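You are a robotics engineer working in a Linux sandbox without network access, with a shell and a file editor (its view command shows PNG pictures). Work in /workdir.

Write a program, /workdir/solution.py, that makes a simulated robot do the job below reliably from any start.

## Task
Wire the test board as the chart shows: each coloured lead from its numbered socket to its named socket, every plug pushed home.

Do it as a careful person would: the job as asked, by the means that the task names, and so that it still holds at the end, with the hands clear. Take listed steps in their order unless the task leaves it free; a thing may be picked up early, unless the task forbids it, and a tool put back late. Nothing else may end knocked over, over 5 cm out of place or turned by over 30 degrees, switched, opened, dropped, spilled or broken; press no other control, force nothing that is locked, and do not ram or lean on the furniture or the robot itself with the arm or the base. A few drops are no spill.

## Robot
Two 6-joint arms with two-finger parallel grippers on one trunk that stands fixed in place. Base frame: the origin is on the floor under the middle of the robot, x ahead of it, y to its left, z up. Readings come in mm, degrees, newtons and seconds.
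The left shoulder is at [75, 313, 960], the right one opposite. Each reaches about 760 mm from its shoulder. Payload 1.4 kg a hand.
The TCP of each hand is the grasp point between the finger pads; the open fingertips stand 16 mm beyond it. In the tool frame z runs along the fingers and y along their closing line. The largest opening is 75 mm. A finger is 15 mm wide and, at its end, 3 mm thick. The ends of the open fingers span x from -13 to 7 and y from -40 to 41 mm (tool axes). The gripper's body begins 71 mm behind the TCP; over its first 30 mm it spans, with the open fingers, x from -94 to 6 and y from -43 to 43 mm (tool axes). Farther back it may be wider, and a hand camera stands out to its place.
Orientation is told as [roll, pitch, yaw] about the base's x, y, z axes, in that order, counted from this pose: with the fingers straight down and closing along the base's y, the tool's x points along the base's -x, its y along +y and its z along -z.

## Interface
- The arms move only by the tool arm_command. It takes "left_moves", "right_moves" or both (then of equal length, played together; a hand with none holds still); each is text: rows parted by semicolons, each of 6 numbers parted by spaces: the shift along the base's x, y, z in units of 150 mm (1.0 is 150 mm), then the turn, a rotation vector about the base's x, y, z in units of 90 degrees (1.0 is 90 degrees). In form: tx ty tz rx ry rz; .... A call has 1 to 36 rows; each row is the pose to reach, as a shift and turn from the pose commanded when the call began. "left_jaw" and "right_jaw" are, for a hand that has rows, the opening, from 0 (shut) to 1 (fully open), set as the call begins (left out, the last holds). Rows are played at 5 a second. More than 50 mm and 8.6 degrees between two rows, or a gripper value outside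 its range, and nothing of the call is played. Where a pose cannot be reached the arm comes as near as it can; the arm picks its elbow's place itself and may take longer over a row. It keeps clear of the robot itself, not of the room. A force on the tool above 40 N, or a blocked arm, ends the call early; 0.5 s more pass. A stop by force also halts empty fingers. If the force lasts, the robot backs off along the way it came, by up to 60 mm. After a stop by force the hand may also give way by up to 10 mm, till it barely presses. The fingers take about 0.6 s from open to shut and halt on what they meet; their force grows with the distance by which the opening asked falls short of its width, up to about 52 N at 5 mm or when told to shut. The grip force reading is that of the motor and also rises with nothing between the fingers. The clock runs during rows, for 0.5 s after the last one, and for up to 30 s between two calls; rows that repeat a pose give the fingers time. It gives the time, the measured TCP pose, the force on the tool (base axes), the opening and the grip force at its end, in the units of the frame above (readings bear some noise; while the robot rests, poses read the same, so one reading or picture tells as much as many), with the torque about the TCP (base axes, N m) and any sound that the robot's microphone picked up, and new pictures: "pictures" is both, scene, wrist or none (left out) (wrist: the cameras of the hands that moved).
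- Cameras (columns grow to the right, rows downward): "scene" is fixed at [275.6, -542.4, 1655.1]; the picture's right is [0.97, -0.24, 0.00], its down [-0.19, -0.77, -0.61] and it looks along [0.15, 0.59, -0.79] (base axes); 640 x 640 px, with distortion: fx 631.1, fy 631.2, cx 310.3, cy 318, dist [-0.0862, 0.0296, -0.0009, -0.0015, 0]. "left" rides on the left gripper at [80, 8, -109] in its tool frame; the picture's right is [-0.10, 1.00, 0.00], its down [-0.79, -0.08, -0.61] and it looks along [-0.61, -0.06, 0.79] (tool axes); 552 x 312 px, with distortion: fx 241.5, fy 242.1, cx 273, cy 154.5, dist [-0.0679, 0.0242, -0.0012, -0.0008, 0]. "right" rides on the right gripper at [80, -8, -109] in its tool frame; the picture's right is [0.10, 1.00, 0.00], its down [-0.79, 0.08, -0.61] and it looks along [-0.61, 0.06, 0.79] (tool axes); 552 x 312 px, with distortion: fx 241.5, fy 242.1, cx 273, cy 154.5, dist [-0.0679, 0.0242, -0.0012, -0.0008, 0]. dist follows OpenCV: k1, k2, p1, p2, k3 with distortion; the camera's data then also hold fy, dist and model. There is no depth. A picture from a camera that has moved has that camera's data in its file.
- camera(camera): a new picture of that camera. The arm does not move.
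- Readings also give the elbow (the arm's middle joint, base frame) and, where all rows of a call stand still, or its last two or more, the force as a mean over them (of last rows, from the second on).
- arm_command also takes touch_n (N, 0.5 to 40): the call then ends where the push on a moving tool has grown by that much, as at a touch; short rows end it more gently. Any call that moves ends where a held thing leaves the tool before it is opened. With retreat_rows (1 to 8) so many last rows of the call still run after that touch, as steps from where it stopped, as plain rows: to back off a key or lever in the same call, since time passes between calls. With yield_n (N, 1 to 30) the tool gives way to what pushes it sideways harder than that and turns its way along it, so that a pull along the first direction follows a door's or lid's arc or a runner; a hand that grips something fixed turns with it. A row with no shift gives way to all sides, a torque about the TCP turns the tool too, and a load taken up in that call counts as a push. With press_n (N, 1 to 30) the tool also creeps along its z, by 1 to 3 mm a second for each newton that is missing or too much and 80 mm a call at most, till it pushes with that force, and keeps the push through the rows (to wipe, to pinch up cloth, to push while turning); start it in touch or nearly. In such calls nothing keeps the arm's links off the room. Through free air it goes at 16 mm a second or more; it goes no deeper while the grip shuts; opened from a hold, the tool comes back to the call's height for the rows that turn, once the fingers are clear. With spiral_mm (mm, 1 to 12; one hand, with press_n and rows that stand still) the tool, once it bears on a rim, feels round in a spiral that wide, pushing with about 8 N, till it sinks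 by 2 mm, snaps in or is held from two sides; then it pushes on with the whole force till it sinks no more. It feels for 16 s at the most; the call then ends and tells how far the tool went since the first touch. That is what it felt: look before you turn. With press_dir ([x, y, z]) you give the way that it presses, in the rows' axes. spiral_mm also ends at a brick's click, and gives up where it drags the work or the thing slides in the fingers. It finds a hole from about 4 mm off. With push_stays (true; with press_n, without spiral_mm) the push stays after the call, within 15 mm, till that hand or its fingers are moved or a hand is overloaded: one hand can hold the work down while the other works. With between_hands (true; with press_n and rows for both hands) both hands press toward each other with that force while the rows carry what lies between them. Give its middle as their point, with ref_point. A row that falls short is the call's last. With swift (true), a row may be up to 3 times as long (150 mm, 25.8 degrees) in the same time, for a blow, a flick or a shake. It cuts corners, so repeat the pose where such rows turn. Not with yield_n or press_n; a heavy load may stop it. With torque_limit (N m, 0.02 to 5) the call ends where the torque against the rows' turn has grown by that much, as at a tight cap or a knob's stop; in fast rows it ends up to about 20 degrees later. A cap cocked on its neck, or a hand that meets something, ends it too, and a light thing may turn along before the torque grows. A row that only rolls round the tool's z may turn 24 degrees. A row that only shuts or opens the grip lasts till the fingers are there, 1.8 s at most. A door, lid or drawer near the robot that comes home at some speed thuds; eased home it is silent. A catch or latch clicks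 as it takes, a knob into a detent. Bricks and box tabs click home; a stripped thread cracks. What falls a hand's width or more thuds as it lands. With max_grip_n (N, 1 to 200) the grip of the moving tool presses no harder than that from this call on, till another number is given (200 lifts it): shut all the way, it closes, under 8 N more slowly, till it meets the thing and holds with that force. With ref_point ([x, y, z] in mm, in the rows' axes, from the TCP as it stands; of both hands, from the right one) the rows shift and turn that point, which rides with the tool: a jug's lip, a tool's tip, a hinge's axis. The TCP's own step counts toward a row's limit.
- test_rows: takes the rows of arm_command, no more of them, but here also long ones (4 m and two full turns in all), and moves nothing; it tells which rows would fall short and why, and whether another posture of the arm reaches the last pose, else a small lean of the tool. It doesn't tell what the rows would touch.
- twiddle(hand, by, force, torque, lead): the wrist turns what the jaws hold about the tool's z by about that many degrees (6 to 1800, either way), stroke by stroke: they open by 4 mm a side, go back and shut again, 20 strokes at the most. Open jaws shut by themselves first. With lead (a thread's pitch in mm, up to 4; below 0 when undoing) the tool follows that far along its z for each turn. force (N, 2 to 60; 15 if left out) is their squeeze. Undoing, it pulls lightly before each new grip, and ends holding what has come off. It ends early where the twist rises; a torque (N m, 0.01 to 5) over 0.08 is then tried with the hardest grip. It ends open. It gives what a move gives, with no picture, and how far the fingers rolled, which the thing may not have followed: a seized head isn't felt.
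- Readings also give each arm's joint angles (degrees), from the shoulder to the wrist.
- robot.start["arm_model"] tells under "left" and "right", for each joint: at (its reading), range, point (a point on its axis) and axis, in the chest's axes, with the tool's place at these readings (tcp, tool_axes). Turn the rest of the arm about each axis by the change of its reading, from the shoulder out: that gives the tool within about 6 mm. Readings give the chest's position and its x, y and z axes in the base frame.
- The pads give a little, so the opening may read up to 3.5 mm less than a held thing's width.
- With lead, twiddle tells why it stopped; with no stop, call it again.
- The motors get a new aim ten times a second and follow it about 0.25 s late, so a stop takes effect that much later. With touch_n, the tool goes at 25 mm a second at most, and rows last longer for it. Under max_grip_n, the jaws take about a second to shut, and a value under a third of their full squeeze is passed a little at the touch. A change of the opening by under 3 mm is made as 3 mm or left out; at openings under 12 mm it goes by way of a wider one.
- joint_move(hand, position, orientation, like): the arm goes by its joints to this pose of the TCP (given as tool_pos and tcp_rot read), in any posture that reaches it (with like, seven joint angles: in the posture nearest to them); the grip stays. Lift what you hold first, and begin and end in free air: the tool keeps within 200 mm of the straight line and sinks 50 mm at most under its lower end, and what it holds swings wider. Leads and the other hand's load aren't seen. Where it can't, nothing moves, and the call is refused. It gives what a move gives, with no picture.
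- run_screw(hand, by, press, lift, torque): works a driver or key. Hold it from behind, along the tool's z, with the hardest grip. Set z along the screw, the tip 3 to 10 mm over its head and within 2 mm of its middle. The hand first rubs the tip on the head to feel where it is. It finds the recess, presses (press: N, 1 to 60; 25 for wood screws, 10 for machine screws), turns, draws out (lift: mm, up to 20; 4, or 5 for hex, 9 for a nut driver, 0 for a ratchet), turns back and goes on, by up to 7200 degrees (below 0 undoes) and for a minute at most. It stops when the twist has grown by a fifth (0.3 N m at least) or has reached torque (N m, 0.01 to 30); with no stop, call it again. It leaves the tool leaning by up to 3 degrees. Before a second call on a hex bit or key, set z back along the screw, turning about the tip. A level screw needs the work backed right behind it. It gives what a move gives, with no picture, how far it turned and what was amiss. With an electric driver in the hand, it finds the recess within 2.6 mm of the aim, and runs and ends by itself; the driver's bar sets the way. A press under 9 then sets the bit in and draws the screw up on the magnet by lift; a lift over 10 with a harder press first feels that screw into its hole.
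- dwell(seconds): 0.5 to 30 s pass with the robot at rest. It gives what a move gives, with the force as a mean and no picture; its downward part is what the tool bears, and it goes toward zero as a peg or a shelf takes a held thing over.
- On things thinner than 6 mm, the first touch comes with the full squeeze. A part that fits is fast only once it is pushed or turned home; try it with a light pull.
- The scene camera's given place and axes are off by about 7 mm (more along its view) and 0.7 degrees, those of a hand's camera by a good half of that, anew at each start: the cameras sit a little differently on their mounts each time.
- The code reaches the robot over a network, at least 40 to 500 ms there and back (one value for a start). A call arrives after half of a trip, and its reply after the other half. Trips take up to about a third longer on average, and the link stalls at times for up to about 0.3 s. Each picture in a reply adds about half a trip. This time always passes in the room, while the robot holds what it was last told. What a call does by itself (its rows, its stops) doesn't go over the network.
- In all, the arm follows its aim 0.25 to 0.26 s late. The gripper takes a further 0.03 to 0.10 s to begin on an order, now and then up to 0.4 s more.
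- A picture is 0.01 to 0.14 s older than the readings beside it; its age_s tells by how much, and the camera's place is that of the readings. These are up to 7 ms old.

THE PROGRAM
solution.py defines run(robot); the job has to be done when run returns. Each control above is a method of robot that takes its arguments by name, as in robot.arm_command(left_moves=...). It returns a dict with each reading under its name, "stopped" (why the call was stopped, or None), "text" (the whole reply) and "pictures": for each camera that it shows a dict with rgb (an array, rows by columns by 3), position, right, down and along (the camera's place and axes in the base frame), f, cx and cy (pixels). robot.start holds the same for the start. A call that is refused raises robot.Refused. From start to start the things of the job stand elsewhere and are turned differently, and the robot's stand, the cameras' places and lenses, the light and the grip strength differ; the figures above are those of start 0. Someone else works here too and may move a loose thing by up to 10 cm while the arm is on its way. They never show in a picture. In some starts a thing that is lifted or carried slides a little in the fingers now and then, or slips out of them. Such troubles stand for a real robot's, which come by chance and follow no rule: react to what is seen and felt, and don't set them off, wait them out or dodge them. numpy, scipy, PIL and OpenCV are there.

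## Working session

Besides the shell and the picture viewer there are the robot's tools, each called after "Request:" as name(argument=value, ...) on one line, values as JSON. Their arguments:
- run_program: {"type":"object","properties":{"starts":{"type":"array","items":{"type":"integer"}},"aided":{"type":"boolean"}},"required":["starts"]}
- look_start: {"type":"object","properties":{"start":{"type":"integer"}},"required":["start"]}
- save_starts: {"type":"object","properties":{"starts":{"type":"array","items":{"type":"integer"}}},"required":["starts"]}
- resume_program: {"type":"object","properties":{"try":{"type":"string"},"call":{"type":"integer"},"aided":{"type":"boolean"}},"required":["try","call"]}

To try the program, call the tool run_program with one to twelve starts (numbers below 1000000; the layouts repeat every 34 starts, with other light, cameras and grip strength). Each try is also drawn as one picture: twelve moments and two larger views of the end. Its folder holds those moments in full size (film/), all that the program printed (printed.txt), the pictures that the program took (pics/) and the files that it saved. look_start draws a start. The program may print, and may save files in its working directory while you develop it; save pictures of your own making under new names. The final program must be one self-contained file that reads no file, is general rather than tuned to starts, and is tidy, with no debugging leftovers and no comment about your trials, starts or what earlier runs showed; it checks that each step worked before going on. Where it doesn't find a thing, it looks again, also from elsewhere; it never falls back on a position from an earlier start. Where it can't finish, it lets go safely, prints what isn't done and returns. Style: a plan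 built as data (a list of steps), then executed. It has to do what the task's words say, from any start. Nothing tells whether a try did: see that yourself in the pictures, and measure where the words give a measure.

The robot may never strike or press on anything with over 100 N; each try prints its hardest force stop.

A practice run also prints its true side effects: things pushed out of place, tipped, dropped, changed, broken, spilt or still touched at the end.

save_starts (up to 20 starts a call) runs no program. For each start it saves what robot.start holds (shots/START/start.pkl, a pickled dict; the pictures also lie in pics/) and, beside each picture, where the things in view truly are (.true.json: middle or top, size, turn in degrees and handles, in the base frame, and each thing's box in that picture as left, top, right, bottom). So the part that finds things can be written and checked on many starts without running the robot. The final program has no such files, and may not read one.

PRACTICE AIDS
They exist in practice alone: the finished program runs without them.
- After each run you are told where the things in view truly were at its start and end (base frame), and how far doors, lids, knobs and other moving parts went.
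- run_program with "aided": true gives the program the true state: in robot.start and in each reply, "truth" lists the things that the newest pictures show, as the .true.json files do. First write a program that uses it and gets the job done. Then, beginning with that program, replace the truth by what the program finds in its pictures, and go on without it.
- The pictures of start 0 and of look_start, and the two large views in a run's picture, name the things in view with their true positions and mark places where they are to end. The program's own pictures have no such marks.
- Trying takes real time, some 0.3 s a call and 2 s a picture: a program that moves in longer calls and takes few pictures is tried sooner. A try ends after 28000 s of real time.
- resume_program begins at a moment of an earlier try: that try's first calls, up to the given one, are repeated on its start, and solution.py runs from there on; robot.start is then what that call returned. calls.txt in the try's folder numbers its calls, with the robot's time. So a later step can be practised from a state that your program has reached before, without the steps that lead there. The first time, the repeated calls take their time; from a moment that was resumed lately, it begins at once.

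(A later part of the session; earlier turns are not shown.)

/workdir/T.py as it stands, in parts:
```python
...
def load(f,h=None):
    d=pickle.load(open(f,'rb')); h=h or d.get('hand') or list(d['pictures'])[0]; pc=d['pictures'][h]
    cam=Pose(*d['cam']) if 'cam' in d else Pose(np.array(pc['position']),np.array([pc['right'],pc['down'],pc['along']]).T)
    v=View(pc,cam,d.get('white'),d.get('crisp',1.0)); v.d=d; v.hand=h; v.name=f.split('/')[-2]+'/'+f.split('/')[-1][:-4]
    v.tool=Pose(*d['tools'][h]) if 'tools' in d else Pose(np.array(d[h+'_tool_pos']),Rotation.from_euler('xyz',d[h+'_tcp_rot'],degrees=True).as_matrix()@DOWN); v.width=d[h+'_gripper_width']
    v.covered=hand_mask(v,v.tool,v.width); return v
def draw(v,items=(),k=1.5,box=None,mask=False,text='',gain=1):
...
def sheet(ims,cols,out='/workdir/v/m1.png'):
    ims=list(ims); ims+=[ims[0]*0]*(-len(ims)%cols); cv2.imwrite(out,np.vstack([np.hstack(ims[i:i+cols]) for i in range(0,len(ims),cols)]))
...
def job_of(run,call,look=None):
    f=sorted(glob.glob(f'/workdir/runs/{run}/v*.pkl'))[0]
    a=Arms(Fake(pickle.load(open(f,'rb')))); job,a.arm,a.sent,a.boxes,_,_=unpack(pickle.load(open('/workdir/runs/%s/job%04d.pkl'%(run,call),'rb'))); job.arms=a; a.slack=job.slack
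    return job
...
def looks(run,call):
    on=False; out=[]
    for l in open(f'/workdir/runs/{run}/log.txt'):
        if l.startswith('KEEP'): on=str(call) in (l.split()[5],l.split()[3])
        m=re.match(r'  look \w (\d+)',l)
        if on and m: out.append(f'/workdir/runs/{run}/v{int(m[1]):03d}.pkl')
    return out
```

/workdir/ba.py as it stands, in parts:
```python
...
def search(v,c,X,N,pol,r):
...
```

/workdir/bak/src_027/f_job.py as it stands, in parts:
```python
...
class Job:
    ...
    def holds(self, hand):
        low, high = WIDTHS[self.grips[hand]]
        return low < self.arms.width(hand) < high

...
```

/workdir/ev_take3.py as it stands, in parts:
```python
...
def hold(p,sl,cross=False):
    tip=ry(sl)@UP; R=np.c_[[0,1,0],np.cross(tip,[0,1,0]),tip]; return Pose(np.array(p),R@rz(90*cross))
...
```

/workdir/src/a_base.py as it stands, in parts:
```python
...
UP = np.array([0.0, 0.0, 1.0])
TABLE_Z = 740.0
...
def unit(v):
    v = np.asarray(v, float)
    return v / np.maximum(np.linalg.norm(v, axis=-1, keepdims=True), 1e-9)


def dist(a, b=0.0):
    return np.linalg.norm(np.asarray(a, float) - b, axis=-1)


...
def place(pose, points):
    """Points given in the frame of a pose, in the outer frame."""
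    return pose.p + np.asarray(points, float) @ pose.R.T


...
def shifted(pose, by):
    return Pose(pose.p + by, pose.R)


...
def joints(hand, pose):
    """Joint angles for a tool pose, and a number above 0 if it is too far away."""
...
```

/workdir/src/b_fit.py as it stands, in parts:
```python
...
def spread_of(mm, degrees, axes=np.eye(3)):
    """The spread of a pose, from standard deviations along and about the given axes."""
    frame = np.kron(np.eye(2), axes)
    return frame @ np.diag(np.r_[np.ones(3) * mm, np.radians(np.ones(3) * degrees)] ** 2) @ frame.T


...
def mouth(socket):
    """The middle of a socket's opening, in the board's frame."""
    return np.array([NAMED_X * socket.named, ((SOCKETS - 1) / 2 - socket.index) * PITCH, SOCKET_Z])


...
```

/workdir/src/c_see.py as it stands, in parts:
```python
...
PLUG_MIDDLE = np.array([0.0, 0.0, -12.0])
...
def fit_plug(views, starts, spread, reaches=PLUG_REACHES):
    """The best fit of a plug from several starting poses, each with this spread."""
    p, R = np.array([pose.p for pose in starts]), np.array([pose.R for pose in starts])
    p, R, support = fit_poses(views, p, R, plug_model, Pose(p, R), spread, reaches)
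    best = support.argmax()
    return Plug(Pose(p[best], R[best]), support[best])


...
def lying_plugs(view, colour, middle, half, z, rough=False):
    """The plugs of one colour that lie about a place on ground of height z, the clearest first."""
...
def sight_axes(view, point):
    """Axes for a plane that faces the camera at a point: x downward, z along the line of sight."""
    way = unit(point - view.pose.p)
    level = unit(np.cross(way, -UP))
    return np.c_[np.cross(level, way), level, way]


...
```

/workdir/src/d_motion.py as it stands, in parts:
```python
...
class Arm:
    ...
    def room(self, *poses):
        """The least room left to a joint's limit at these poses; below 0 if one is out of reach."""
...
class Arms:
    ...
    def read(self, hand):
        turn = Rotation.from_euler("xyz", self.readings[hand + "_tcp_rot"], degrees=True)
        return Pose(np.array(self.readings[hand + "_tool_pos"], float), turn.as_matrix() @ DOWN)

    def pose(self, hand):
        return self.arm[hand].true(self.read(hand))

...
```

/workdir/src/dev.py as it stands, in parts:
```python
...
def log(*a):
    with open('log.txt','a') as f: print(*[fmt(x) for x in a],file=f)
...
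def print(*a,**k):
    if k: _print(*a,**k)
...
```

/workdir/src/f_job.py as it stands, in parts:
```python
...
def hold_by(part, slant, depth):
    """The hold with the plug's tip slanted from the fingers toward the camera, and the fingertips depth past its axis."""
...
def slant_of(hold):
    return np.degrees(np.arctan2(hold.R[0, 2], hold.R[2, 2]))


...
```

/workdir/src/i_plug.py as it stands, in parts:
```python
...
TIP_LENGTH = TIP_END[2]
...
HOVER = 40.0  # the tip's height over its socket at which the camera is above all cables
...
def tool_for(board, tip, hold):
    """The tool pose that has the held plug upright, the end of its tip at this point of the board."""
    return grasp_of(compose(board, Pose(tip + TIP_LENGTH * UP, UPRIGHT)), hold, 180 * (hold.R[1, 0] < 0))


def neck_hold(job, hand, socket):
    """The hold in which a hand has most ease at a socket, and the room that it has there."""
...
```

View /workdir/v/m1.png

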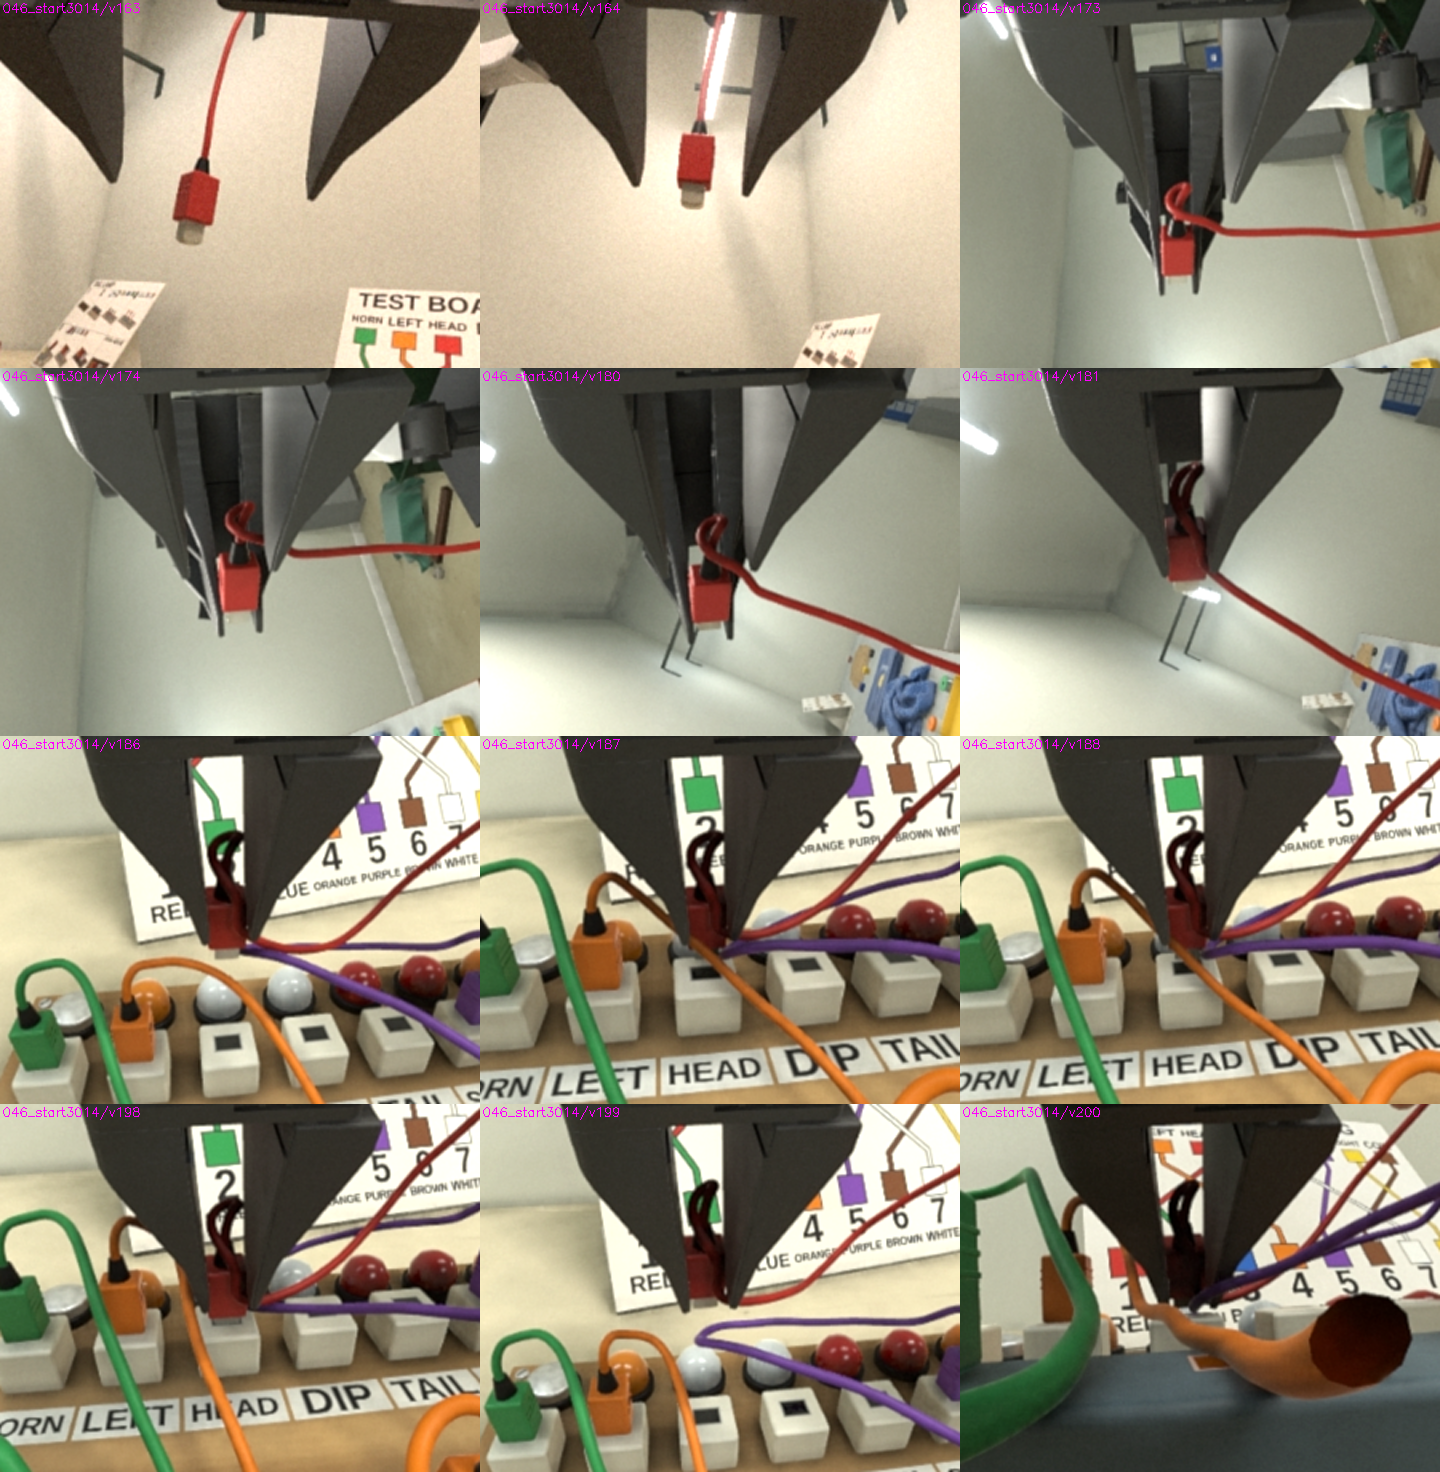

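```bash
cd /workdir && cat > ev_steps.py <<'E'
import re,sys,glob,numpy as np
def steps(run):
    out=[]
    for l in open(f'/workdir/runs/{run}/log.txt'):
        if l.startswith('KEEP'):
            w=l.split()
            if w[1]=='end': out.append(dict(act='end',L=[],fail=None,col='',hand='',call=0,run=run)); continue
            out.append(dict(act=w[1],col=w[2],hand=w[3],call=int(w[5]),L=[],fail=None,run=run,two=l.count(':')>3))
        elif out:
            if l.startswith('STEPFAIL'): out[-1]['fail']=l.strip(); out[-1]['nf']=len(out[-1]['L'])
            out[-1]['L'].append(l)
    return out
def allruns(pat): return [r.split('/')[-1] for r in sorted(glob.glob('/workdir/runs/'+pat))]
def W(l): return float(re.search(r' w (\S+)',l)[1])
if __name__=='__main__':
    R=[];P=[]
    for run in allruns(sys.argv[1]):
        S=steps(run)
        for i,s in enumerate(S[:-1]):
            if s['act']=='catch' and not s['fail']:
                w=W([l for l in s['L'] if l.startswith('  mv')][-1]); n=S[i+1]; nn=S[i+2] if i+2<len(S) else None
                h=[l.split() for l in (nn['L'] if nn and nn['act']=='take_from_helper' and not n['fail'] else []) if l.startswith('held_plug')]
                R.append((w,run[-4:],s['call'],(n['fail'] or '')[17:50],(nn and nn['fail'] or '')[26:60],' '.join(h[0][2:8]) if h else ''))
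            if s['act']=='plug_in':
                h=[l.split() for l in s['L'] if l.startswith('held_plug')]; b=[float(l.split()[-1]) for l in s['L'] if l.startswith('lower')]
                if h and b: P.append((float(h[0][2]),run[-4:],s['call'],len(b),b[:4],' '.join(h[0][3:8]),(s['fail'] or '')[17:50]))
    print(np.unique([r[0] for r in R],return_counts=True))
    for r in sorted(R):
        if not (15<=r[0]<=15.5 or 13<=r[0]<=13.5) or r[3] or r[4]: print(*r)
    print(len(P),np.percentile([p[0] for p in P],[2,5,10,25,50,90]),np.bincount([p[3] for p in P]))
    for p in sorted(P):
        if p[0]<30 or p[3]>3 or (p[3]>1 and p[4][0]<-6): print(*p)
E
python3 ev_steps.py '04[4-6]_*'
```

```text
(array([12.8, 12.9, 13. , 13.1, 13.2, 13.3, 14.6, 14.8, 14.9, 15. , 15.1,
       15.2]), array([ 4, 14, 23,  4,  2,  9,  1,  1,  5,  5,  9,  9]))
12.8 3000 411   35.66 [-9.6, -0.4, 8.6] slant 89.35
12.8 3000 1105   32.85 [-9.4, -0.5, 8.7] slant 87.09
12.8 3012 1029   38.59 [-8.0, 0.1, 8.4] slant 88.2
12.8 3012 1390   39.19 [-9.9, -0.0, 8.7] slant 87.95
12.9 2050 242   42.44 [-8.4, -0.1, 8.5] slant 88.94
12.9 2050 566   39.76 [-8.8, 0.0, 8.8] slant 90.21
12.9 2050 707   35.41 [-10.7, 0.1, 8.3] slant 89.46
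12.9 2050 1016   35.18 [-9.1, 0.2, 9.0] slant 87.32
12.9 2994 103  orange the plug has slipped in the 45.51 [-8.7, -0.3, 7.9] slant 88.83
12.9 2994 699   38.25 [-8.6, -0.3, 9.0] slant 90.02
12.9 2995 96   38.67 [-10.3, 0.5, 7.7] slant 87.88
12.9 2995 248   37.63 [-7.7, 0.7, 6.8] slant 89.95
12.9 2995 421   32.36 [-8.2, 0.4, 9.4] slant 84.02
12.9 2995 922   38.99 [-9.7, 0.3, 8.0] slant 88.79
12.9 2995 1106   40.14 [-9.6, 0.6, 8.3] slant 88.41
12.9 2995 1265   33.85 [-8.8, 0.6, 8.7] slant 87.19
12.9 2998 102   40.01 [-10.8, 0.3, 8.1] slant 87.71
12.9 2998 731   30.51 [-9.9, -0.8, 7.9] slant 88.68
13.0 3014 431  purple the plug was not seen in th 42.03 [-9.9, 0.1, 9.9] slant 88.23
14.6 3014 890 red an arm was stopped on its way  
14.8 2999 878   31.59 [-10.3, 0.6, 8.0] slant 82.26
14.9 2045 390   38.22 [-9.8, 0.5, 8.1] slant 75.98
14.9 2999 428   37.64 [-11.3, 0.5, 9.2] slant 88.86
14.9 3000 706   26.87 [-7.7, -0.7, 8.8] slant 89.65
14.9 3000 843   39.06 [-9.5, 0.3, 9.4] slant 82.49
14.9 3014 1903 white no pose with room enough wa  
15.1 2055 813  brown the plug could not be handed 36.48 [-9.7, -0.4, 7.9] slant 89.28
15.1 3014 985 red its plug did not go home ['pl  
15.1 3014 1537  red the plug could not be handed o 41.8 [-12.5, 0.2, 7.8] slant 74.86
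15.2 2998 440 purple no pose with room enough w purple the plug has slipped in the 
162 [26.0496 27.9    29.262  33.6775 37.595  45.466 ] [ 0 75 76  6  1  0  1  1  0  0  0  2]
19.12 2055 473 1 [-4.1] [7.0, -0.5, 26.4] slant 33.92 
24.03 3014 998 11 [-10.8, -10.3, -8.9, -10.1] [1.7, 0.1, 25.2] slant 26.99 red its plug did not go home ['pl
25.79 2994 1512 4 [-10.5, -6.7, -2.9, -0.5] [1.6, 1.4, 28.8] slant 23.39 
26.01 2994 1421 1 [-3.6] [8.5, -0.5, 29.7] slant 35.88 
26.19 2999 306 2 [-1.2, 0.7] [6.9, 0.4, 25.6] slant 39.39 
26.87 2998 1190 2 [-3.4, -4.4] [6.8, 0.3, 29.4] slant 31.98 
27.04 2994 386 3 [-3.8, -2.1, -1.9] [4.2, -0.3, 33.5] slant 24.42 
27.81 3012 799 1 [-8.8] [9.0, 0.4, 29.7] slant 33.75 
27.88 2998 1636 1 [-10.1] [7.9, 0.1, 25.4] slant 34.38 
28.28 3000 1156 2 [-3.4, -9.3] [1.4, -0.4, 30.1] slant 23.85 
28.32 3000 773 2 [-1.2, -3.4] [9.4, -0.2, 27.7] slant 31.12 
28.34 2994 119 1 [-2.2] [2.4, 0.4, 27.5] slant 26.88 
28.35 3012 578 1 [-10.3] [7.6, 0.6, 27.1] slant 34.49 
28.52 2999 1063 2 [-2.2, -5.1] [9.0, -0.3, 27.3] slant 36.17 
28.67 2055 407 1 [-10.2] [2.3, 0.3, 31.7] slant 26.3 
28.71 2995 642 7 [-0.5, -0.5, -0.5, -1.2] [9.9, -0.2, 28.4] slant 32.43 
29.24 2055 828 1 [-9.6] [3.4, 0.6, 34.6] slant 25.34 
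29.46 2994 1267 1 [1.9] [9.0, -0.3, 26.1] slant 33.01 
29.65 3012 633 1 [-11.2] [9.2, -0.0, 25.6] slant 36.4 
29.75 3014 1665 2 [-8.4, -14.1] [6.5, 0.5, 24.8] slant 34.41 
31.28 2994 1592 11 [-4.3, -6.2, -5.7, -5.7] [6.8, -0.2, 27.8] slant 32.41 
31.37 3012 1119 2 [-7.2, -8.9] [8.6, -0.3, 28.0] slant 34.29 
32.58 3012 1303 2 [-7.9, -10.3] [9.5, -0.6, 28.9] slant 36.26 
33.78 2998 1024 2 [-6.5, -11.0] [10.7, 1.4, 33.5] slant 33.33 
34.47 2050 1032 2 [-9.8, -12.6] [5.5, -0.1, 24.5] slant 33.35 
34.83 2998 1443 3 [-10.8, -7.7, -12.9] [8.1, -0.3, 25.8] slant 34.61 
36.22 2998 1525 2 [-7.2, -7.2] [6.3, -0.2, 26.1] slant 34.04 
36.77 3012 170 6 [-8.5, -9.6, -14.0, -13.0] [9.6, -0.6, 29.9] slant 32.91 
37.88 3012 1043 2 [-7.7, -11.0] [0.7, 1.0, 30.6] slant 24.84 
38.01 3014 1554 3 [-11.5, -11.5, -13.9] [-0.9, 0.4, 27.2] slant 27.66 
38.67 2998 953 2 [-8.4, -15.0] [4.1, 0.2, 30.4] slant 30.76 
39.32 2998 1294 2 [-7.4, -11.2] [0.9, 0.2, 29.2] slant 24.84 
39.36 3014 1820 2 [-12.2, -13.6] [7.6, -0.3, 25.5] slant 34.22 
39.66 2998 1690 2 [-9.6, -12.9] [10.5, 0.9, 26.4] slant 32.54 
40.06 3012 1405 2 [-9.1, -13.8] [5.8, 0.5, 30.7] slant 29.9 
41.33 3012 732 2 [-8.4, -13.2] [0.2, -0.2, 29.4] slant 24.16 
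41.87 3014 756 2 [-6.5, -12.6] [2.1, -0.7, 30.0] slant 24.48 
49.97 2040 326 2 [-6.7, -9.6] [1.9, 0.7, 32.2] slant 25.91 
```

```bash
cd /workdir && ./K 046_start3014 998 400 "lower|push_home|held|brush" | tail -n 14; ./K 046_start3014 998 14; echo; ./K 046_start3014 1255 16 . 210;  ./K 046_start3014 1345 100 "stopped|plug_from|STEP" 210; ./K 046_start3014 1619 30 "plug_near|STEP|w 1[0-9]" 210
```

```text
lower at [-8.9 1 0] bears -10.7
push_home False 2.28
held_plug 20.44 [1.8 0.1 24.2] slant 26.82 lean 1.95 centre [564.8 72.8 799.1]
brush 0.1s
held_plug 27.26 [2.3 -0 23.6] slant 25.5 lean 1.9 centre [572 69.1 845]
lower at [-6.1 0.2 0] bears -8.6
push_home False 2.17
held_plug 25.09 [2.7 -0.3 24] slant 26.73 lean 2.84 centre [568.2 71.7 799.4]
lower at [-12 -0 0] bears -13.6
push_home False 23.31
held_plug 9.72 [4 0.4 26.3] slant 26.98 lean 2.29 centre [573.8 72.2 841.8]
held_plug 28.34 [-1.5 0.4 16.6] slant 56.24 lean 31.28 centre [580.2 72.3 851.3]
lower at [-1.5 0 0] bears -18.7
push_home False 17.12
mv l [554.1 73.1 772.1] [0.2 -55.2 -2] err [77.5 -33.4 72.3] F [-3.6 0.56 29.72] w 14.6
mv l [561.6 71 790.5] [-1.7 -56.4 0.8] err [4.3 -1.7 11.6] F [-1.7 1.1 1.1] w 14.6
push_home False 17.12
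mv l [558.1 72.9 803] [-0.5 -55.1 -0.3] err [0.9 0.2 4.1] F [2.6 -2.4 -2.2] w 14.6
mv l [560 71.4 836.2] [-0.3 -54.8 -0.6] err [0.4 -1.1 1.9] F [0.1 0.39 -2.94] w 14.6
STEPFAILin red itsdid not go home [plug_in]
mv l [559.8 72.2 940.7] [-0.3 -54.7 -0.7] err [0.2 -0.3 1.5] F [0.5 -0.1 -3] w 14.6
mv r [589.3 -167.6 1053.9] [-35.5 18.5 89.1] err [2.3 1 -1.6] F [-6.4 -3.3 -3] w 14.9
mv l [500.8 71.8 1002.8] [-0.4 -54.8 -0.7] err [1.2 -0.7 2.8] F [3.21 -2.21 -0.12] w 14.6
mv r [529.7 -169.8 1113.5] [-35.4 18.5 89.3] err [2.7 -1.2 -2.8] F [4.72 2.66 2.45] w 14.9
mv l [500.1 72.4 1003.4] [-0.2 -55 -0.7] err [0.6 -0.1 3.4] F [-0.61 1.09 -1.49] w 33.6
mv l [499.8 71.9 1003.6] [-0.2 -55.1 -0.7] err [0.3 -0.6 3.7] F [1.32 -0.52 -1] w 33.6
mv l [282.2 430.1 1003.1] [-0.9 0 0.3] err [2.2 0.1 3.1] F [-3.11 -1.36 -2.06] w 33.6
mv r [527.5 -171 1128.6] [-35.5 18.4 89.3] err [0.6 -2.4 -47.7] F [-4.1 -2.7 -2.3] w 14.9  [right hand out of reach approached as far as the arm can: row 2 row 2: joint 4

look r 208
hanging_plug exp [396.9 21.6 1028.7] 115.21 [420.3 -27.6 1069.7]
mv r [380.1 -68.1 1072.3] [-0.2 -75 47.5] err [-2 0.5 -1] F [0.21 0.04 -0.59] w 74.9
look r 209
hanging_plug exp [420.3 -27.6 1069.7] 97.37 [423.8 -27.7 1071.2]
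plug_from [420 -32.1 1069.6] wide 73 lean 50
find_hanging True
mv r [379.7 -67.8 1072.9] [0.7 -75.1 46.4] err [-2.4 0.8 -0.4] F [2.28 0.65 0.82] w 40.1
mv r [352.2 -23.8 1099.3] [29.8 -46.6 -39.1] err [-0.9 -0.6 0.8] F [-1.11 -3.03 -2.98] w 40.1
mv r [352.2 -23.7 1099.4] [29.8 -46.6 -39.1] err [-26.5 -0.2 20.1] F [-1.3 -3.5 -3] w 40.1  [right hand out of reach approached as far as the arm can: row 1 row 1: the arm would meet the other arm; short by 15 
STEPFAIL catch red a move was stopped [catch try_catch move]
mv r [352.2 -23.6 1099.3] [30 -46.6 -39.5] err [-0 0.1 -0.1] F [-0.41 -1.48 -0.96] w 34.1
mv r [322.6 -24.3 1119.1] [29.3 -46.5 -38.7] err [2.5 -1.1 -4.2] F [0.9 -1.7 -3.4] w 34.1
mv r [289.2 -24.6 1145.2] [29.8 -46.6 -39.1] err [1.2 -1.9 -1.9] F [0.3 -3.3 -3.3] w 34.1
mv r [282.1 -429.9 998.2] [-0.3 -0.2 -0.3] err [2.1 0.1 -1.8] F [-3.14 0.89 -2.48] w 34.1
mv r [279.8 -430.7 1000] [-0.1 0.2 0.1] err [-0.2 -0.7 -0] F [-2.9 1.31 -1.87] w 34.1
plug_from [415.6 -28.2 1066.8] wide 11 lean 50
plug_from [439.6 -17 1068.5] wide 77 lean 56
plug_from [441.1 -14.8 1066.5] wide 58 lean 52
plug_from [387.7 -2.6 1068.3] wide 35 lean 50
plug_from [403.1 -20.3 1066.5] wide 61 lean 48
STEPFAIL catch red a move was stopped [catch try_catch reach_in move]
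mv r [588 -168.4 989.2] [-56 26 81.2] err [1 1.1 -4.9] F [0.3 1.2 -0.7] w 15.1
mv r [607.5 49.6 1048.5] [-91.7 -5.6 157.4] err [2.9 0.8 -2.6] F [-6.7 -2.7 0.7] w 15.1
mv r [607.9 49.2 1048.8] [-91.7 -5.6 157.4] err [3.3 0.4 -2.3] F [-2.68 -0.79 0.62] w 15.1
plug_near 66.36 d [-1.6 2.5 -1.8] turn 3.01 [586 65.5 1049.6] wide -11 lean 85
plug_near 58.26 d [-1 -0.3 0.4] turn 1.87 [584.9 65.2 1049.9] wide 12 lean 86
mv l [573.9 74.7 1050.2] [87.5 -3.6 -133.9] err [0.9 -0.1 4.5] F [-0.35 0.45 2.08] w 16.3
plug_near 54.67 d [-1.9 5.4 -0.8] turn 1.64 [586 67.7 1051.3] wide -38 lean 86
plug_near 53.1 d [-0.1 -1.1 -0] turn 1.21 [585.9 66.8 1051.3] wide -28 lean 86
mv l [573.7 76.1 1051.7] [86.2 -1.2 -134.6] err [-0.4 -0.3 4.2] F [0.17 0.19 0] w 16.6
STEPFAIL take_from_helper red thecould not be handed over [take_from_helper hand_over]
```

```bash
cd /workdir && ./K 046_start3012 526 30 "held|plug_near|STEP|w 1[0-9]|meeting" 170; echo; ./K 046_start3012 1160 30 . 170 | head -24; echo; ./K 046_start3004 347 30 . 200 | head -22;  ./K 046_start3004 365 8 . 200;  python3 - <<'E'
exec(open('T.py').read())
F=looks('046_start3012',526)[-3:]+looks('046_start3012',1160)[-3:]+looks('046_start3004',347)[-3:]+looks('046_start3004',365)[-3:]
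sheet([draw(load(f),k=.9,gain=1.1) for f in F],3)
E
```

```text
held_plug 38.18 [-6.7 0.1 12.5] slant 93.98 lean 89.47 centre [398.3 7.2 1260.2]
meeting left [420 0 1260] [84 0 -159.8] 28.01 right [435.4 -34.5 1256.1] [-93.8 -4.7 149.3] 32.52 margin 49.07
mv r [435.9 -33.9 1253.1] [-93.1 -5.5 149.5] err [0.5 0.6 -3] F [1.15 1.24 2.08] w 14.8
held_plug 28.71 [-6.7 -0.1 12.5] slant 93.31 lean 84.01 centre [427.1 -13.4 1255.7]
plug_near 44.61 d [-0.4 -0.2 0.5] turn 2.46 [426.1 -13.7 1256.5] wide -63 lean 83
plug_near 49.77 d [-0.3 4.7 2] turn 3.15 [425.8 -8.9 1258.5] wide -40 lean 83
mv l [419.5 4.8 1261] [83.4 -3.2 -157.1] err [0.4 0.4 0.9] F [-3.14 2.34 -2.39] w 16.2
plug_near 43.2 d [2.4 -0.3 0.9] turn 2.57 [430 -15.3 1258.4] wide -71 lean 85
plug_near 49.64 d [-1.6 3.5 2.3] turn 2.9 [428.4 -11.8 1260.7] wide -47 lean 85
mv l [421.5 1.5 1260.2] [84.8 -2 -157] err [1.3 0.8 -0.7] F [0.85 0.11 1.69] w 17.1
STEPFAIL take_from_helper purple thecould not be handed over [take_from_helper hand_over]

lying_plugs blue [81 [650 -168 745] 109]
lying_plugs blue [74 [648 -169 745] 109 72 [689 -156 745] 109]
mv l [440.5 220.5 968.6] [-0.1 -34.2 1.7] err [-0.9 1 0.7] F [0.1 0.5 -2.6] w 28.1
mv l [280.3 429.1 1003.7] [-0.1 -0.1 0.5] err [0.3 -0.9 3.7] F [-1.95 -0.9 -1.44] w 28.1
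mv r [604.6 -166.9 882.4] [0.2 -23.7 13.9] err [-1.9 -0.1 -1.8] F [8.6 2.8 0] w 25.8
mv r [609 -167.3 858.1] [0.2 -25.4 13.8] err [2.6 -0.5 3.9] F [-4.92 -1.02 -1] w 25.8
look r 188
lying_plugs blue [79 [650 -170 746] 108 78 [691 -157 745] 108]
plan_pick right front NONE
plan_pick left rear NONE
plan_pick right rear [646.1 -158.7 746.3] [-44 -42]
mv r [609.2 -167 857.9] [0.2 -25.3 13.9] err [2.8 -0.2 3.7] F [-4.3 0.1 0.7] w 43.8
mv r [606.2 -167.9 880.3] [0.1 -24.2 13.8] err [-0.1 -1.1 -3.9] F [5 0.9 -0.8] w 43.8
mv r [638 -205.4 803.4] [-0.3 -45.8 65.8] err [1.2 -0.4 2.3] F [-7.55 0.89 0.34] w 43.8
look r 189
plug_near 57.46 d [0.3 3.4 -1.8] turn 2.51 [650.3 -166.8 744.5] wide 18 lean 90
plug_near 59.21 d [0.6 4.6 -2.4] turn 2.83 [650.7 -165.4 743.8] wide 19 lean 91
mv r [647.4 -177.9 775.5] [0.1 -46.1 66.7] err [0 0.7 2.5] F [-1.35 -0.35 1.76] w 43.8
look r 190
plug_near 54.71 d [0.9 2.4 0.1] turn 1.72 [651.4 -164.2 744.4] wide 20 lean 91
plug_near 54.73 d [0.9 2.4 0.1] turn 1.86 [651.5 -164.2 744.4] wide 20 lean 91
mv r [650.1 -177.5 773.6] [0 -45.9 67] err [1.5 -0.6 2.9] F [-1.01 -0.06 1.29] w 43.8
mv r [648.3 -176.7 755.1] [0.2 -45.8 67.2] err [0.9 -1.1 3.1] F [-0.63 -0.35 1.41] w 43.8
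mv r [650 -176.3 754.9] [-0.4 -46 68.1] err [2.7 -0.8 2.8] F [-5.65 -0.57 1.99] w 25.5

KEEP pick_up purple left call 347 real 05:20:35 {}
lying_plugs purple [93 [659 415 746] -83 90 [618 410 746] -82]
lying_plugs purple [98 [664 412 747] -81 89 [622 407 747] -82]
lying_plugs purple [51 [658 418 747] 45 48 [615 411 747] 70]
lying_plugs purple [46 [654 401 747] 72]
mv r [280 -430 999.9] [0.3 -0.2 -0.3] err [0 -0 -0.1] F [-0.09 0 -0.03] w 25.9
mv l [429.9 223.6 971.3] [0 -30.2 1] err [0.5 -0.1 -1.7] F [0.1 0.7 -2.3] w 27.8
mv l [552.9 308.9 1002.7] [-4.9 -31.1 3.6] err [0.1 1 1.3] F [-7.1 -0.8 -3.4] w 27.8
mv l [580.9 382.9 910.1] [-6.6 -28.9 12.4] err [-1.3 1 0.7] F [-6.9 -2.4 -1.4] w 27.8
mv l [626.1 393.8 855] [-0.5 -25.5 10] err [1.2 0 0.8] F [-5.4 -0.55 -0.4] w 27.8
look l 72
lying_plugs purple [72 [642 411 754] -81 48 [690 418 751] -73]
plan_pick left rear [643.4 398.8 753.1] [-50 35]
mv r [280 -430 999.9] [0.3 -0.2 -0.3] err [0 -0 -0.1] F [-0.19 0.04 -0.31] w 25.9
mv l [623.7 392.9 851.8] [-0.3 -24.6 9.7] err [-1.2 -0.8 -2.4] F [1.49 0.46 -0.19] w 41.9
mv l [620.6 438.9 813.2] [0.8 -40.1 -46.7] err [1.4 1.5 1.4] F [-7.99 -3.72 0.71] w 41.9
look l 73
plug_near 45.6 d [14.6 11.1 -2.9] turn 3.3 [655.6 421.7 751.1] wide 11 lean 85
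plug_near 70.02 d [21.8 3.2 -9.1] turn 4.08 [663.8 413.9 744.1] wide 7 lean 90
mv l [644 422.2 776.4] [1.4 -43.3 -49.7] err [-13.3 -2.4 3.1] F [-8.05 0.5 12.48] w 41.9 stopped in row 6 left hand: the force on the tool passed its limit at 40 N the readings [stops so far: 1 the ha
STEPFAIL pick_up purple a move was stopped [pick_up grip_lying move]
mv l [644.3 422.5 779.6] [1.6 -43.4 -49.9] err [0.3 0.3 3.2] F [-18.82 -6.69 -1.46] w 33.8  [stops so far: 1 the hardest at 40 N]
plug_near NONE
STEPFAIL pick_up purple it is not where it was seen [pick_up grip_lying]
mv l [654.3 419.2 760.9] [-0 -50.4 -48.8] err [1.9 -2.2 -12.9] F [-25.64 -1.83 19.96] w 42.1 stopped in row 1 left hand: the force on the tool passed its limit at 40 N the readings [stops so far: 2 th
mv r [280.1 -430 1000] [0.3 -0.3 -0.3] err [0.1 -0 0] F [0.02 0.02 -0.15] w 34  [stops so far: 2 the hardest at 40 N]
mv l [634.6 442.7 791.5] [-0.1 -50.4 -48.6] err [0.6 0.3 5.1] F [7 3.1 -0.1] w 42.1  [stops so far: 2 the hardest at 40 N]
mv l [283.5 429.8 1005.6] [0 -0.4 -0.8] err [3.5 -0.2 5.6] F [3.43 1.16 1.9] w 42.1  [stops so far: 2 the hardest at 40 N]
mv l [278.8 429.8 1000.5] [-0.2 0.3 -0.1] err [-1.2 -0.2 0.5] F [3.21 1.23 1.39] w 42.1  [stops so far: 2 the hardest at 40 N]
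mv r [280.1 -430 1000] [0.3 -0.3 -0.3] err [0.1 -0 0] F [0.21 0.31 0.04] w 34  [stops so far: 2 the hardest at 40 N]
```

View /workdir/v/m1.png

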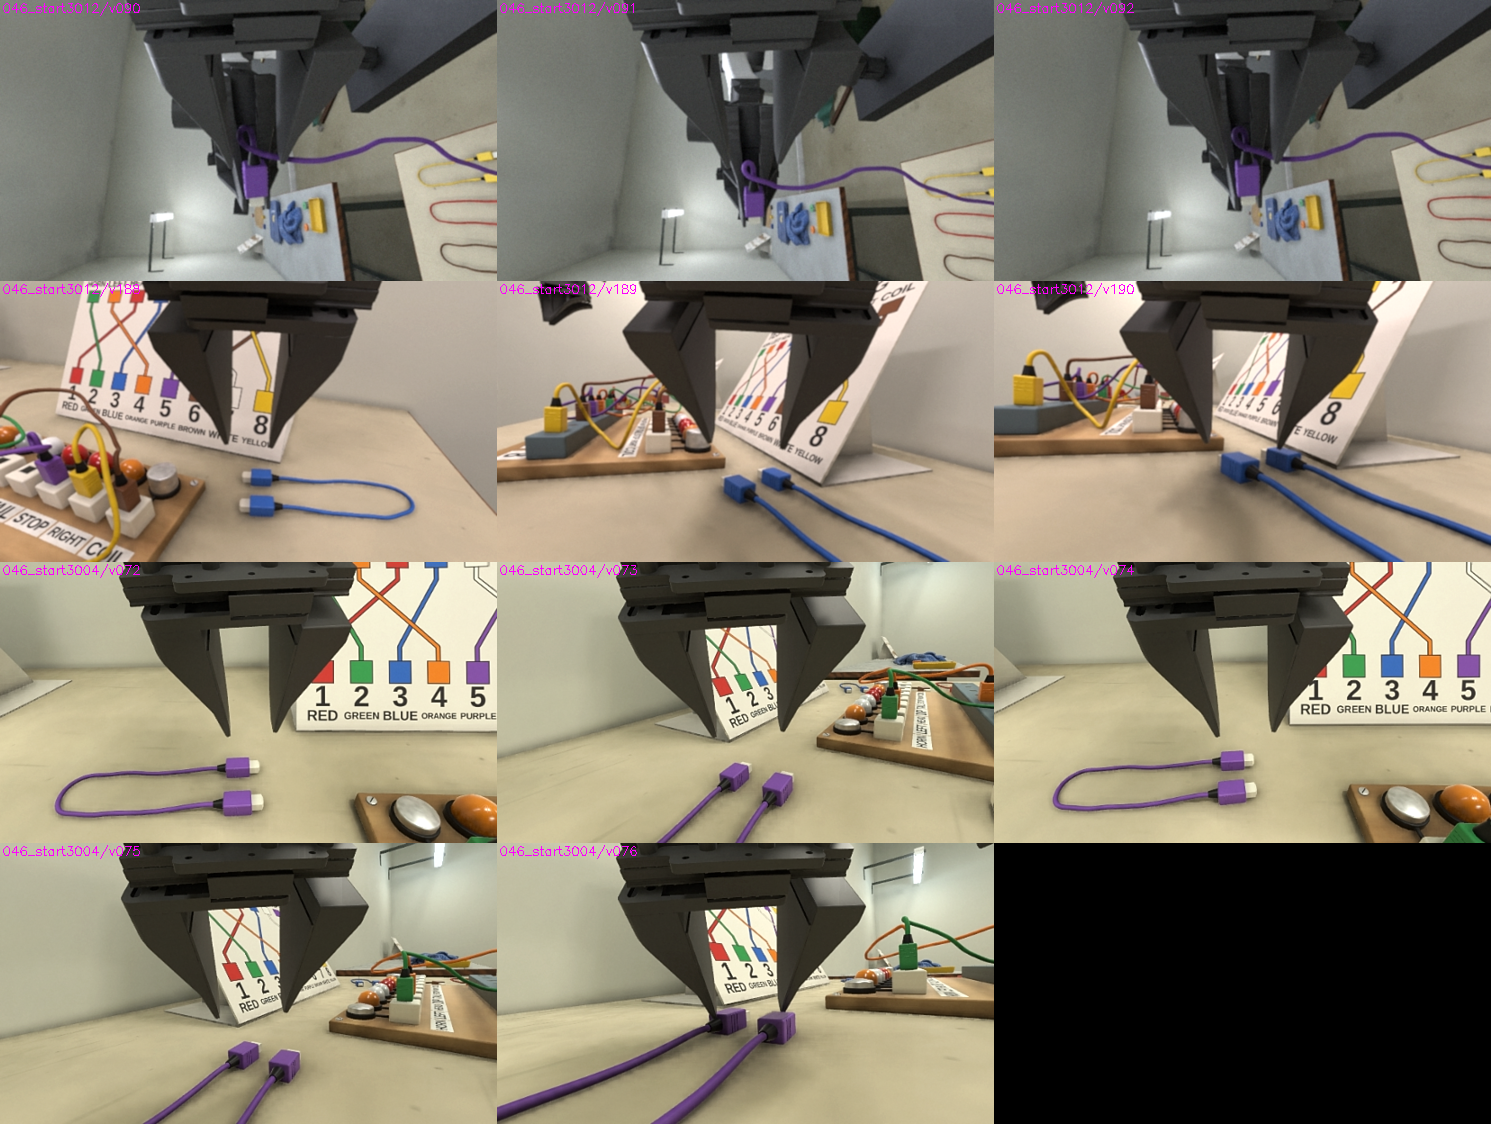

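```bash
cd /workdir && for r in 2998 3012 3014 3004; do grep -E '^calibrate' runs/046_start$r/log.txt | sed -n '6p;12p' | cut -c1-200; done; ./K 046_start3004 365 30 "lying|plan|plug_near" 200;  ./K 046_start3004 381 30 "lying|plan|plug_near|w 1[0-9]" 200 | head -9; python3 - <<'E'
exec(open('T.py').read())
for n in (72,73,74,75,76):
    v=load(f'runs/046_start3004/v{n:03d}.pkl'); print(n,v.d['left_joint angles'],joints('left',v.tool)[0])
E
```

```text
calibrate 0.4s [473.4, 16.4, 755.0][0.0, 0.0, 0.2] left [0.0, 0.1, -0.5, 2.3, 1.9, -3.5] [82.8, 8.2, -113.6] res [0.5, 1.3, 0.9, 1.6, 1.3, 1.1]
calibrate 1.7s [476.3, 17.2, 755.0][0.0, 0.0, 0.9] right [1.2, -0.4, -0.2, -1.1, 0.2, -4.3] [80.5, -0.7, -113.0] res [1.0, 1.5, 1.3, 1.5, 1.3, 1.4, 1.0, 0.4, 0.7, 1.9, 0.9, 1.9]
calibrate 0.4s [477.2, 63.0, 755.0][0.0, 0.0, -0.2] left [-0.0, -0.1, -0.4, 0.5, 0.2, -5.0] [77.8, 10.9, -105.4] res [0.7, 0.8, 0.6, 0.9, 0.8, 0.7]
calibrate 1.1s [484.7, 73.4, 755.0][0.0, 0.0, 1.6] right [1.6, -0.5, -0.3, -3.5, 0.1, 2.2] [78.7, -8.6, -105.6] res [0.9, 0.6, 0.9, 0.6, 1.0, 0.9, 0.7, 0.3, 1.0, 0.6, 1.2, 0.8]
calibrate 0.3s [474.7, 6.0, 755.0][0.0, 0.0, -0.5] left [-0.0, -0.2, 0.0, 0.3, -1.2, -0.6] [77.3, 11.5, -111.8] res [0.7, 1.2, 0.6, 0.9, 1.2, 0.6]
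calibrate 1.1s [477.3, 8.2, 755.0][0.0, 0.0, 0.0] right [0.5, -0.1, -0.3, 0.5, 1.5, -0.7] [85.2, -10.9, -113.8] res [0.6, 1.3, 0.8, 1.0, 1.3, 0.7, 0.6, 0.4, 0.7, 0.8, 1.0, 1.1]
calibrate 0.4s [468.4, 112.7, 755.0][0.0, 0.0, 0.5] left [0.0, 0.4, -0.4, 3.4, 1.4, -0.3] [76.0, 7.7, -108.9] res [0.7, 1.3, 1.2, 0.6, 1.5, 1.8]
calibrate 1.2s [472.1, 118.8, 755.0][0.0, 0.0, 1.4] right [1.8, -0.3, -0.1, -0.7, 1.9, 1.2] [77.8, -4.2, -110.0] res [0.7, 1.1, 1.2, 0.6, 1.2, 1.9, 1.2, 0.8, 0.9, 1.9, 0.6, 0.1]
lying_plugs purple [93 [659 415 746] -83 90 [618 410 746] -82]
lying_plugs purple [98 [664 412 747] -81 89 [622 407 747] -82]
lying_plugs purple [51 [658 418 747] 45 48 [615 411 747] 70]
lying_plugs purple [46 [654 401 747] 72]
lying_plugs purple [58 [653 413 752] -80 38 [702 420 748] -54]
plan_pick left rear [655.4 400.8 751.5] [-44 35]
plug_near 51.9 d [6.5 3.9 -3.6] turn 1.46 [659.8 416.5 748.2] wide 10 lean 88
plug_near 63.15 d [9.9 -0 -6.3] turn 2.94 [663.6 412.6 745.5] wide 8 lean 89
plug_near NONE
plug_near NONE
STEPFAIL pick_up purple it is not where it was seen [pick_up grip_lying]
lying_plugs purple [93 [659 415 746] -83 90 [618 410 746] -82]
lying_plugs purple [98 [664 412 747] -81 89 [622 407 747] -82]
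lying_plugs purple [51 [658 418 747] 45 48 [615 411 747] 70]
lying_plugs purple [46 [654 401 747] 72]
lying_plugs purple [90 [639 417 752] -75 87 [682 411 751] -78]
plan_pick left rear [642.5 405.3 752.1] [-60 42]
plug_near NONE
plug_near 67.58 d [-11 -1.3 -7.9] turn 2.56 [628.6 415.7 744] wide 14 lean 91
plug_near 61.79 d [-0.2 -3.4 -0.2] turn 0.9 [628.5 412.3 743.9] wide 13 lean 91
72 [-8.7, 63.9, 0.0, 35.5, 51.2, 88.3, 0.8] [-9.5 64.6 35.2 54.7 89.8  0.5]
73 [-19.7, 68.7, 0.0, 37.9, 50.6, 52.7, -60.3] [-20.5  69.4  37.5  54.1  54.  -60.7]
74 [-8.8, 64.6, 0.0, 33.7, 53.0, 88.3, 0.2] [-9.6 65.3 33.3 56.6 89.7 -0.1]
75 [-21.0, 68.2, 0.0, 42.8, 43.5, 47.8, -57.8] [-21.8  68.8  42.6  46.9  49.3 -58.2]
76 [-19.0, 80.4, 0.0, 20.2, 45.4, 44.9, -57.3] [-19.8  80.8  20.4  48.6  46.3 -57.6]
```

```bash
cd /workdir && cat > ev_range.py <<'E'
exec(open('T.py').read())
from ev_steps import steps,allruns
R=[]
for run in allruns(sys.argv[1]):
    for s in steps(run):
        if s['act']!='pick_up': continue
        st=None
        for l in s['L']:
            m=re.match(r'  look \w (\d+)',l)
            if m:
                n=int(m[1])
                if st: st['k']+=1
            if l.startswith('lying_plugs') and '(' in l: ly=eval(l[l.index('['):]); tv=n if 'n' in dir() else None
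            if l.startswith('plan_pick') and 'NONE' not in l: st=dict(g=np.array(eval(re.search(r'\[.*?\]',l)[0])),k=0,tv=tv,ly=ly,ref=None)
            if l.startswith('plug_near') and st and st['k']==2 and 'NONE' not in l:
                ref=np.array(eval(re.findall(r'\[.*?\]',l)[1])); su,mid,hd=min(st['ly'],key=lambda x:dist(x[1],st['g']))
                v=load(f"runs/{run}/v{st['tv']:03d}.pkl"); P=lying_plugs(v,s['col'],np.array(mid,float),(30,30),TABLE_Z); st=None
                if not P: continue
                p=min(P,key=lambda p:dist(place(p.pose,PLUG_MIDDLE),mid)).pose; a=place(p,PLUG_MIDDLE)
                f=fit_plug([v],[shifted(p,k*unit(p.p-v.pose.p)) for k in (-12,0,12)],spread_of([3,3,12],4,sight_axes(v,p.p)),(3,2,2,1.5,1.5)); b=place(f.pose,PLUG_MIDDLE)
                R.append((np.degrees(np.arccos(-unit(p.p-v.pose.p)[2])),dist((a-ref)[:2]),dist((b-ref)[:2]),a[2],b[2],ref[2]))
R=np.array(R)
for lo,hi in((0,35),(35,50),(50,90)):
    X=R[(R[:,0]>lo)&(R[:,0]<=hi)]; print(lo,len(X)); print(np.percentile(X[:,1:],[10,50,90,100],axis=0).T if len(X) else '')
E
python3 ev_range.py '04[5-6]_*'
```

```text
0 70
[[  1.7   3.1   5.2  16.7]
 [  1.8   3.1   5.6  11.3]
 [745.3 746.3 747.  748.1]
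 [741.9 745.4 747.1 751.8]
 [744.4 745.3 746.6 750.3]]
35 11
[[  1.7   5.8   9.4  11.9]
 [  2.6   5.7   8.6   9.9]
 [745.3 746.1 746.8 752.2]
 [742.5 745.1 747.8 754.9]
 [743.2 744.6 747.6 748.4]]
50 0
```

```bash
cd /workdir && python3 - <<'E'
exec(open('T.py').read())
for n in (72,74,77):
    v=load(f'runs/046_start3004/v{n:03d}.pkl')
    for q in lying_plugs(v,'purple',np.array([640,410,747.]),(100,100),TABLE_Z):
        p=q.pose; f=fit_plug([v],[shifted(p,k*unit(p.p-v.pose.p)) for k in (-24,-12,0,12)],spread_of([3,3,12],6,sight_axes(v,p.p)),(4,3,2,2,1.5,1.5))
        print(n,int(q.support),place(p,PLUG_MIDDLE),int(f.support),place(f.pose,PLUG_MIDDLE),np.degrees(np.arccos(-unit(p.p-v.pose.p)[2])).round(),dist(p.p,v.pose.p).round())
E
```

```text
72 72 [641.8 410.6 753.5] 98 [636.4 409.8 760.5] 39.0 214.0
72 57 [688.8 417.5 752.2] 100 [678.8 415.3 761.5] 47.0 249.0
74 58 [653.4 412.6 751.7] 99 [643.  411.5 764. ] 41.0 226.0
74 38 [702.5 419.8 747.4] 40 [698.6 419.  750.8] 49.0 268.0
77 89 [639.4 416.9 752.3] 99 [637.4 416.5 754.9] 39.0 216.0
77 86 [682.5 410.5 750.4] 104 [677.2 410.  755.6] 46.0 245.0
```

```bash
cd /workdir && python3 - <<'E'
exec(open('T.py').read())
for run,call in(('046_start2998',454),('046_start3014',1920),('046_start2998',597),('046_start2998',1443)):
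    job=job_of(run,call); a=job.arms; h='right'; s=job.lead.named; hold=job.holds[h]
    print(run,call,'slant',slant_of(hold),hold.p,'plan',slant_of(neck_hold(job,h,s)[0]),neck_hold(job,h,s)[1],neck_hold(job,h,s)[0].p)
    for z in (HOVER,-TIP_LENGTH):
        p=tool_for(job.board,mouth(s)+z*UP,hold); print('  ',joints(h,p)[0]-a.arm[h].offset,a.arm[h].room(p))
    for sl in (25,30,35,40,45,50):
        p=tool_for(job.board,mouth(s)-10*UP,hold_by('neck',sl,8)); print('    ',sl,(joints(h,p)[0]-a.arm[h].offset)[2].round(),end='')
    print()
E
```

```text
046_start2998 454 slant 22.613958852588286 [ 1.8 -0.3 28.7] plan 50.0 5.688952107350758 [12.7  0.  22.9]
   [26.8 72.1 20.6 68.7 99.9 29.7] -6.37977885170978
   [26.8 68.9 38.3 54.2 99.9 29.7] 11.280780342853376
     25 47.0     30 59.0     35 68.0     40 77.0     45 84.0     50 90.0
046_start3014 1920 slant 28.21546164022938 [ 6.9 -1.2 26.8] plan 50.0 -5.8418005077918025 [12.7  0.  22.9]
   [ 31.2  69.9  25.7  59.7 102.9  29.3] -1.2743989380002745
   [ 31.2  68.6  39.7  47.1 102.9  29.3] 12.670555329967037
     25 30.0     30 47.0     35 59.0     40 68.0     45 76.0     50 83.0
046_start2998 597 slant 24.403429655617398 [-0.3 -0.  25.9] plan 50.0 -37.46636591568979 [12.7  0.  22.9]
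   [ 27.1  64.5  36.7  58.5 100.7  29.7] 9.743065898263318
   [ 27.1  65.4  46.4  48.  100.7  29.7] 19.391405577015604
     25 47.0     30 59.0     35 68.0     40 77.0     45 84.0     50 90.0
046_start2998 1443 slant 34.62005073052585 [ 8.4 -0.2 25. ] plan 50.0 -18.478108011311406 [12.7  0.  22.9]
   [ 32.4  59.7  48.5  43.4 107.7  32.2] 21.466039360380265
   [ 32.4  62.2  55.   34.3 107.7  32.2] 28.01631065402755
     25 18.0     30 43.0     35 56.0     40 66.0     45 74.0     50 81.0
```

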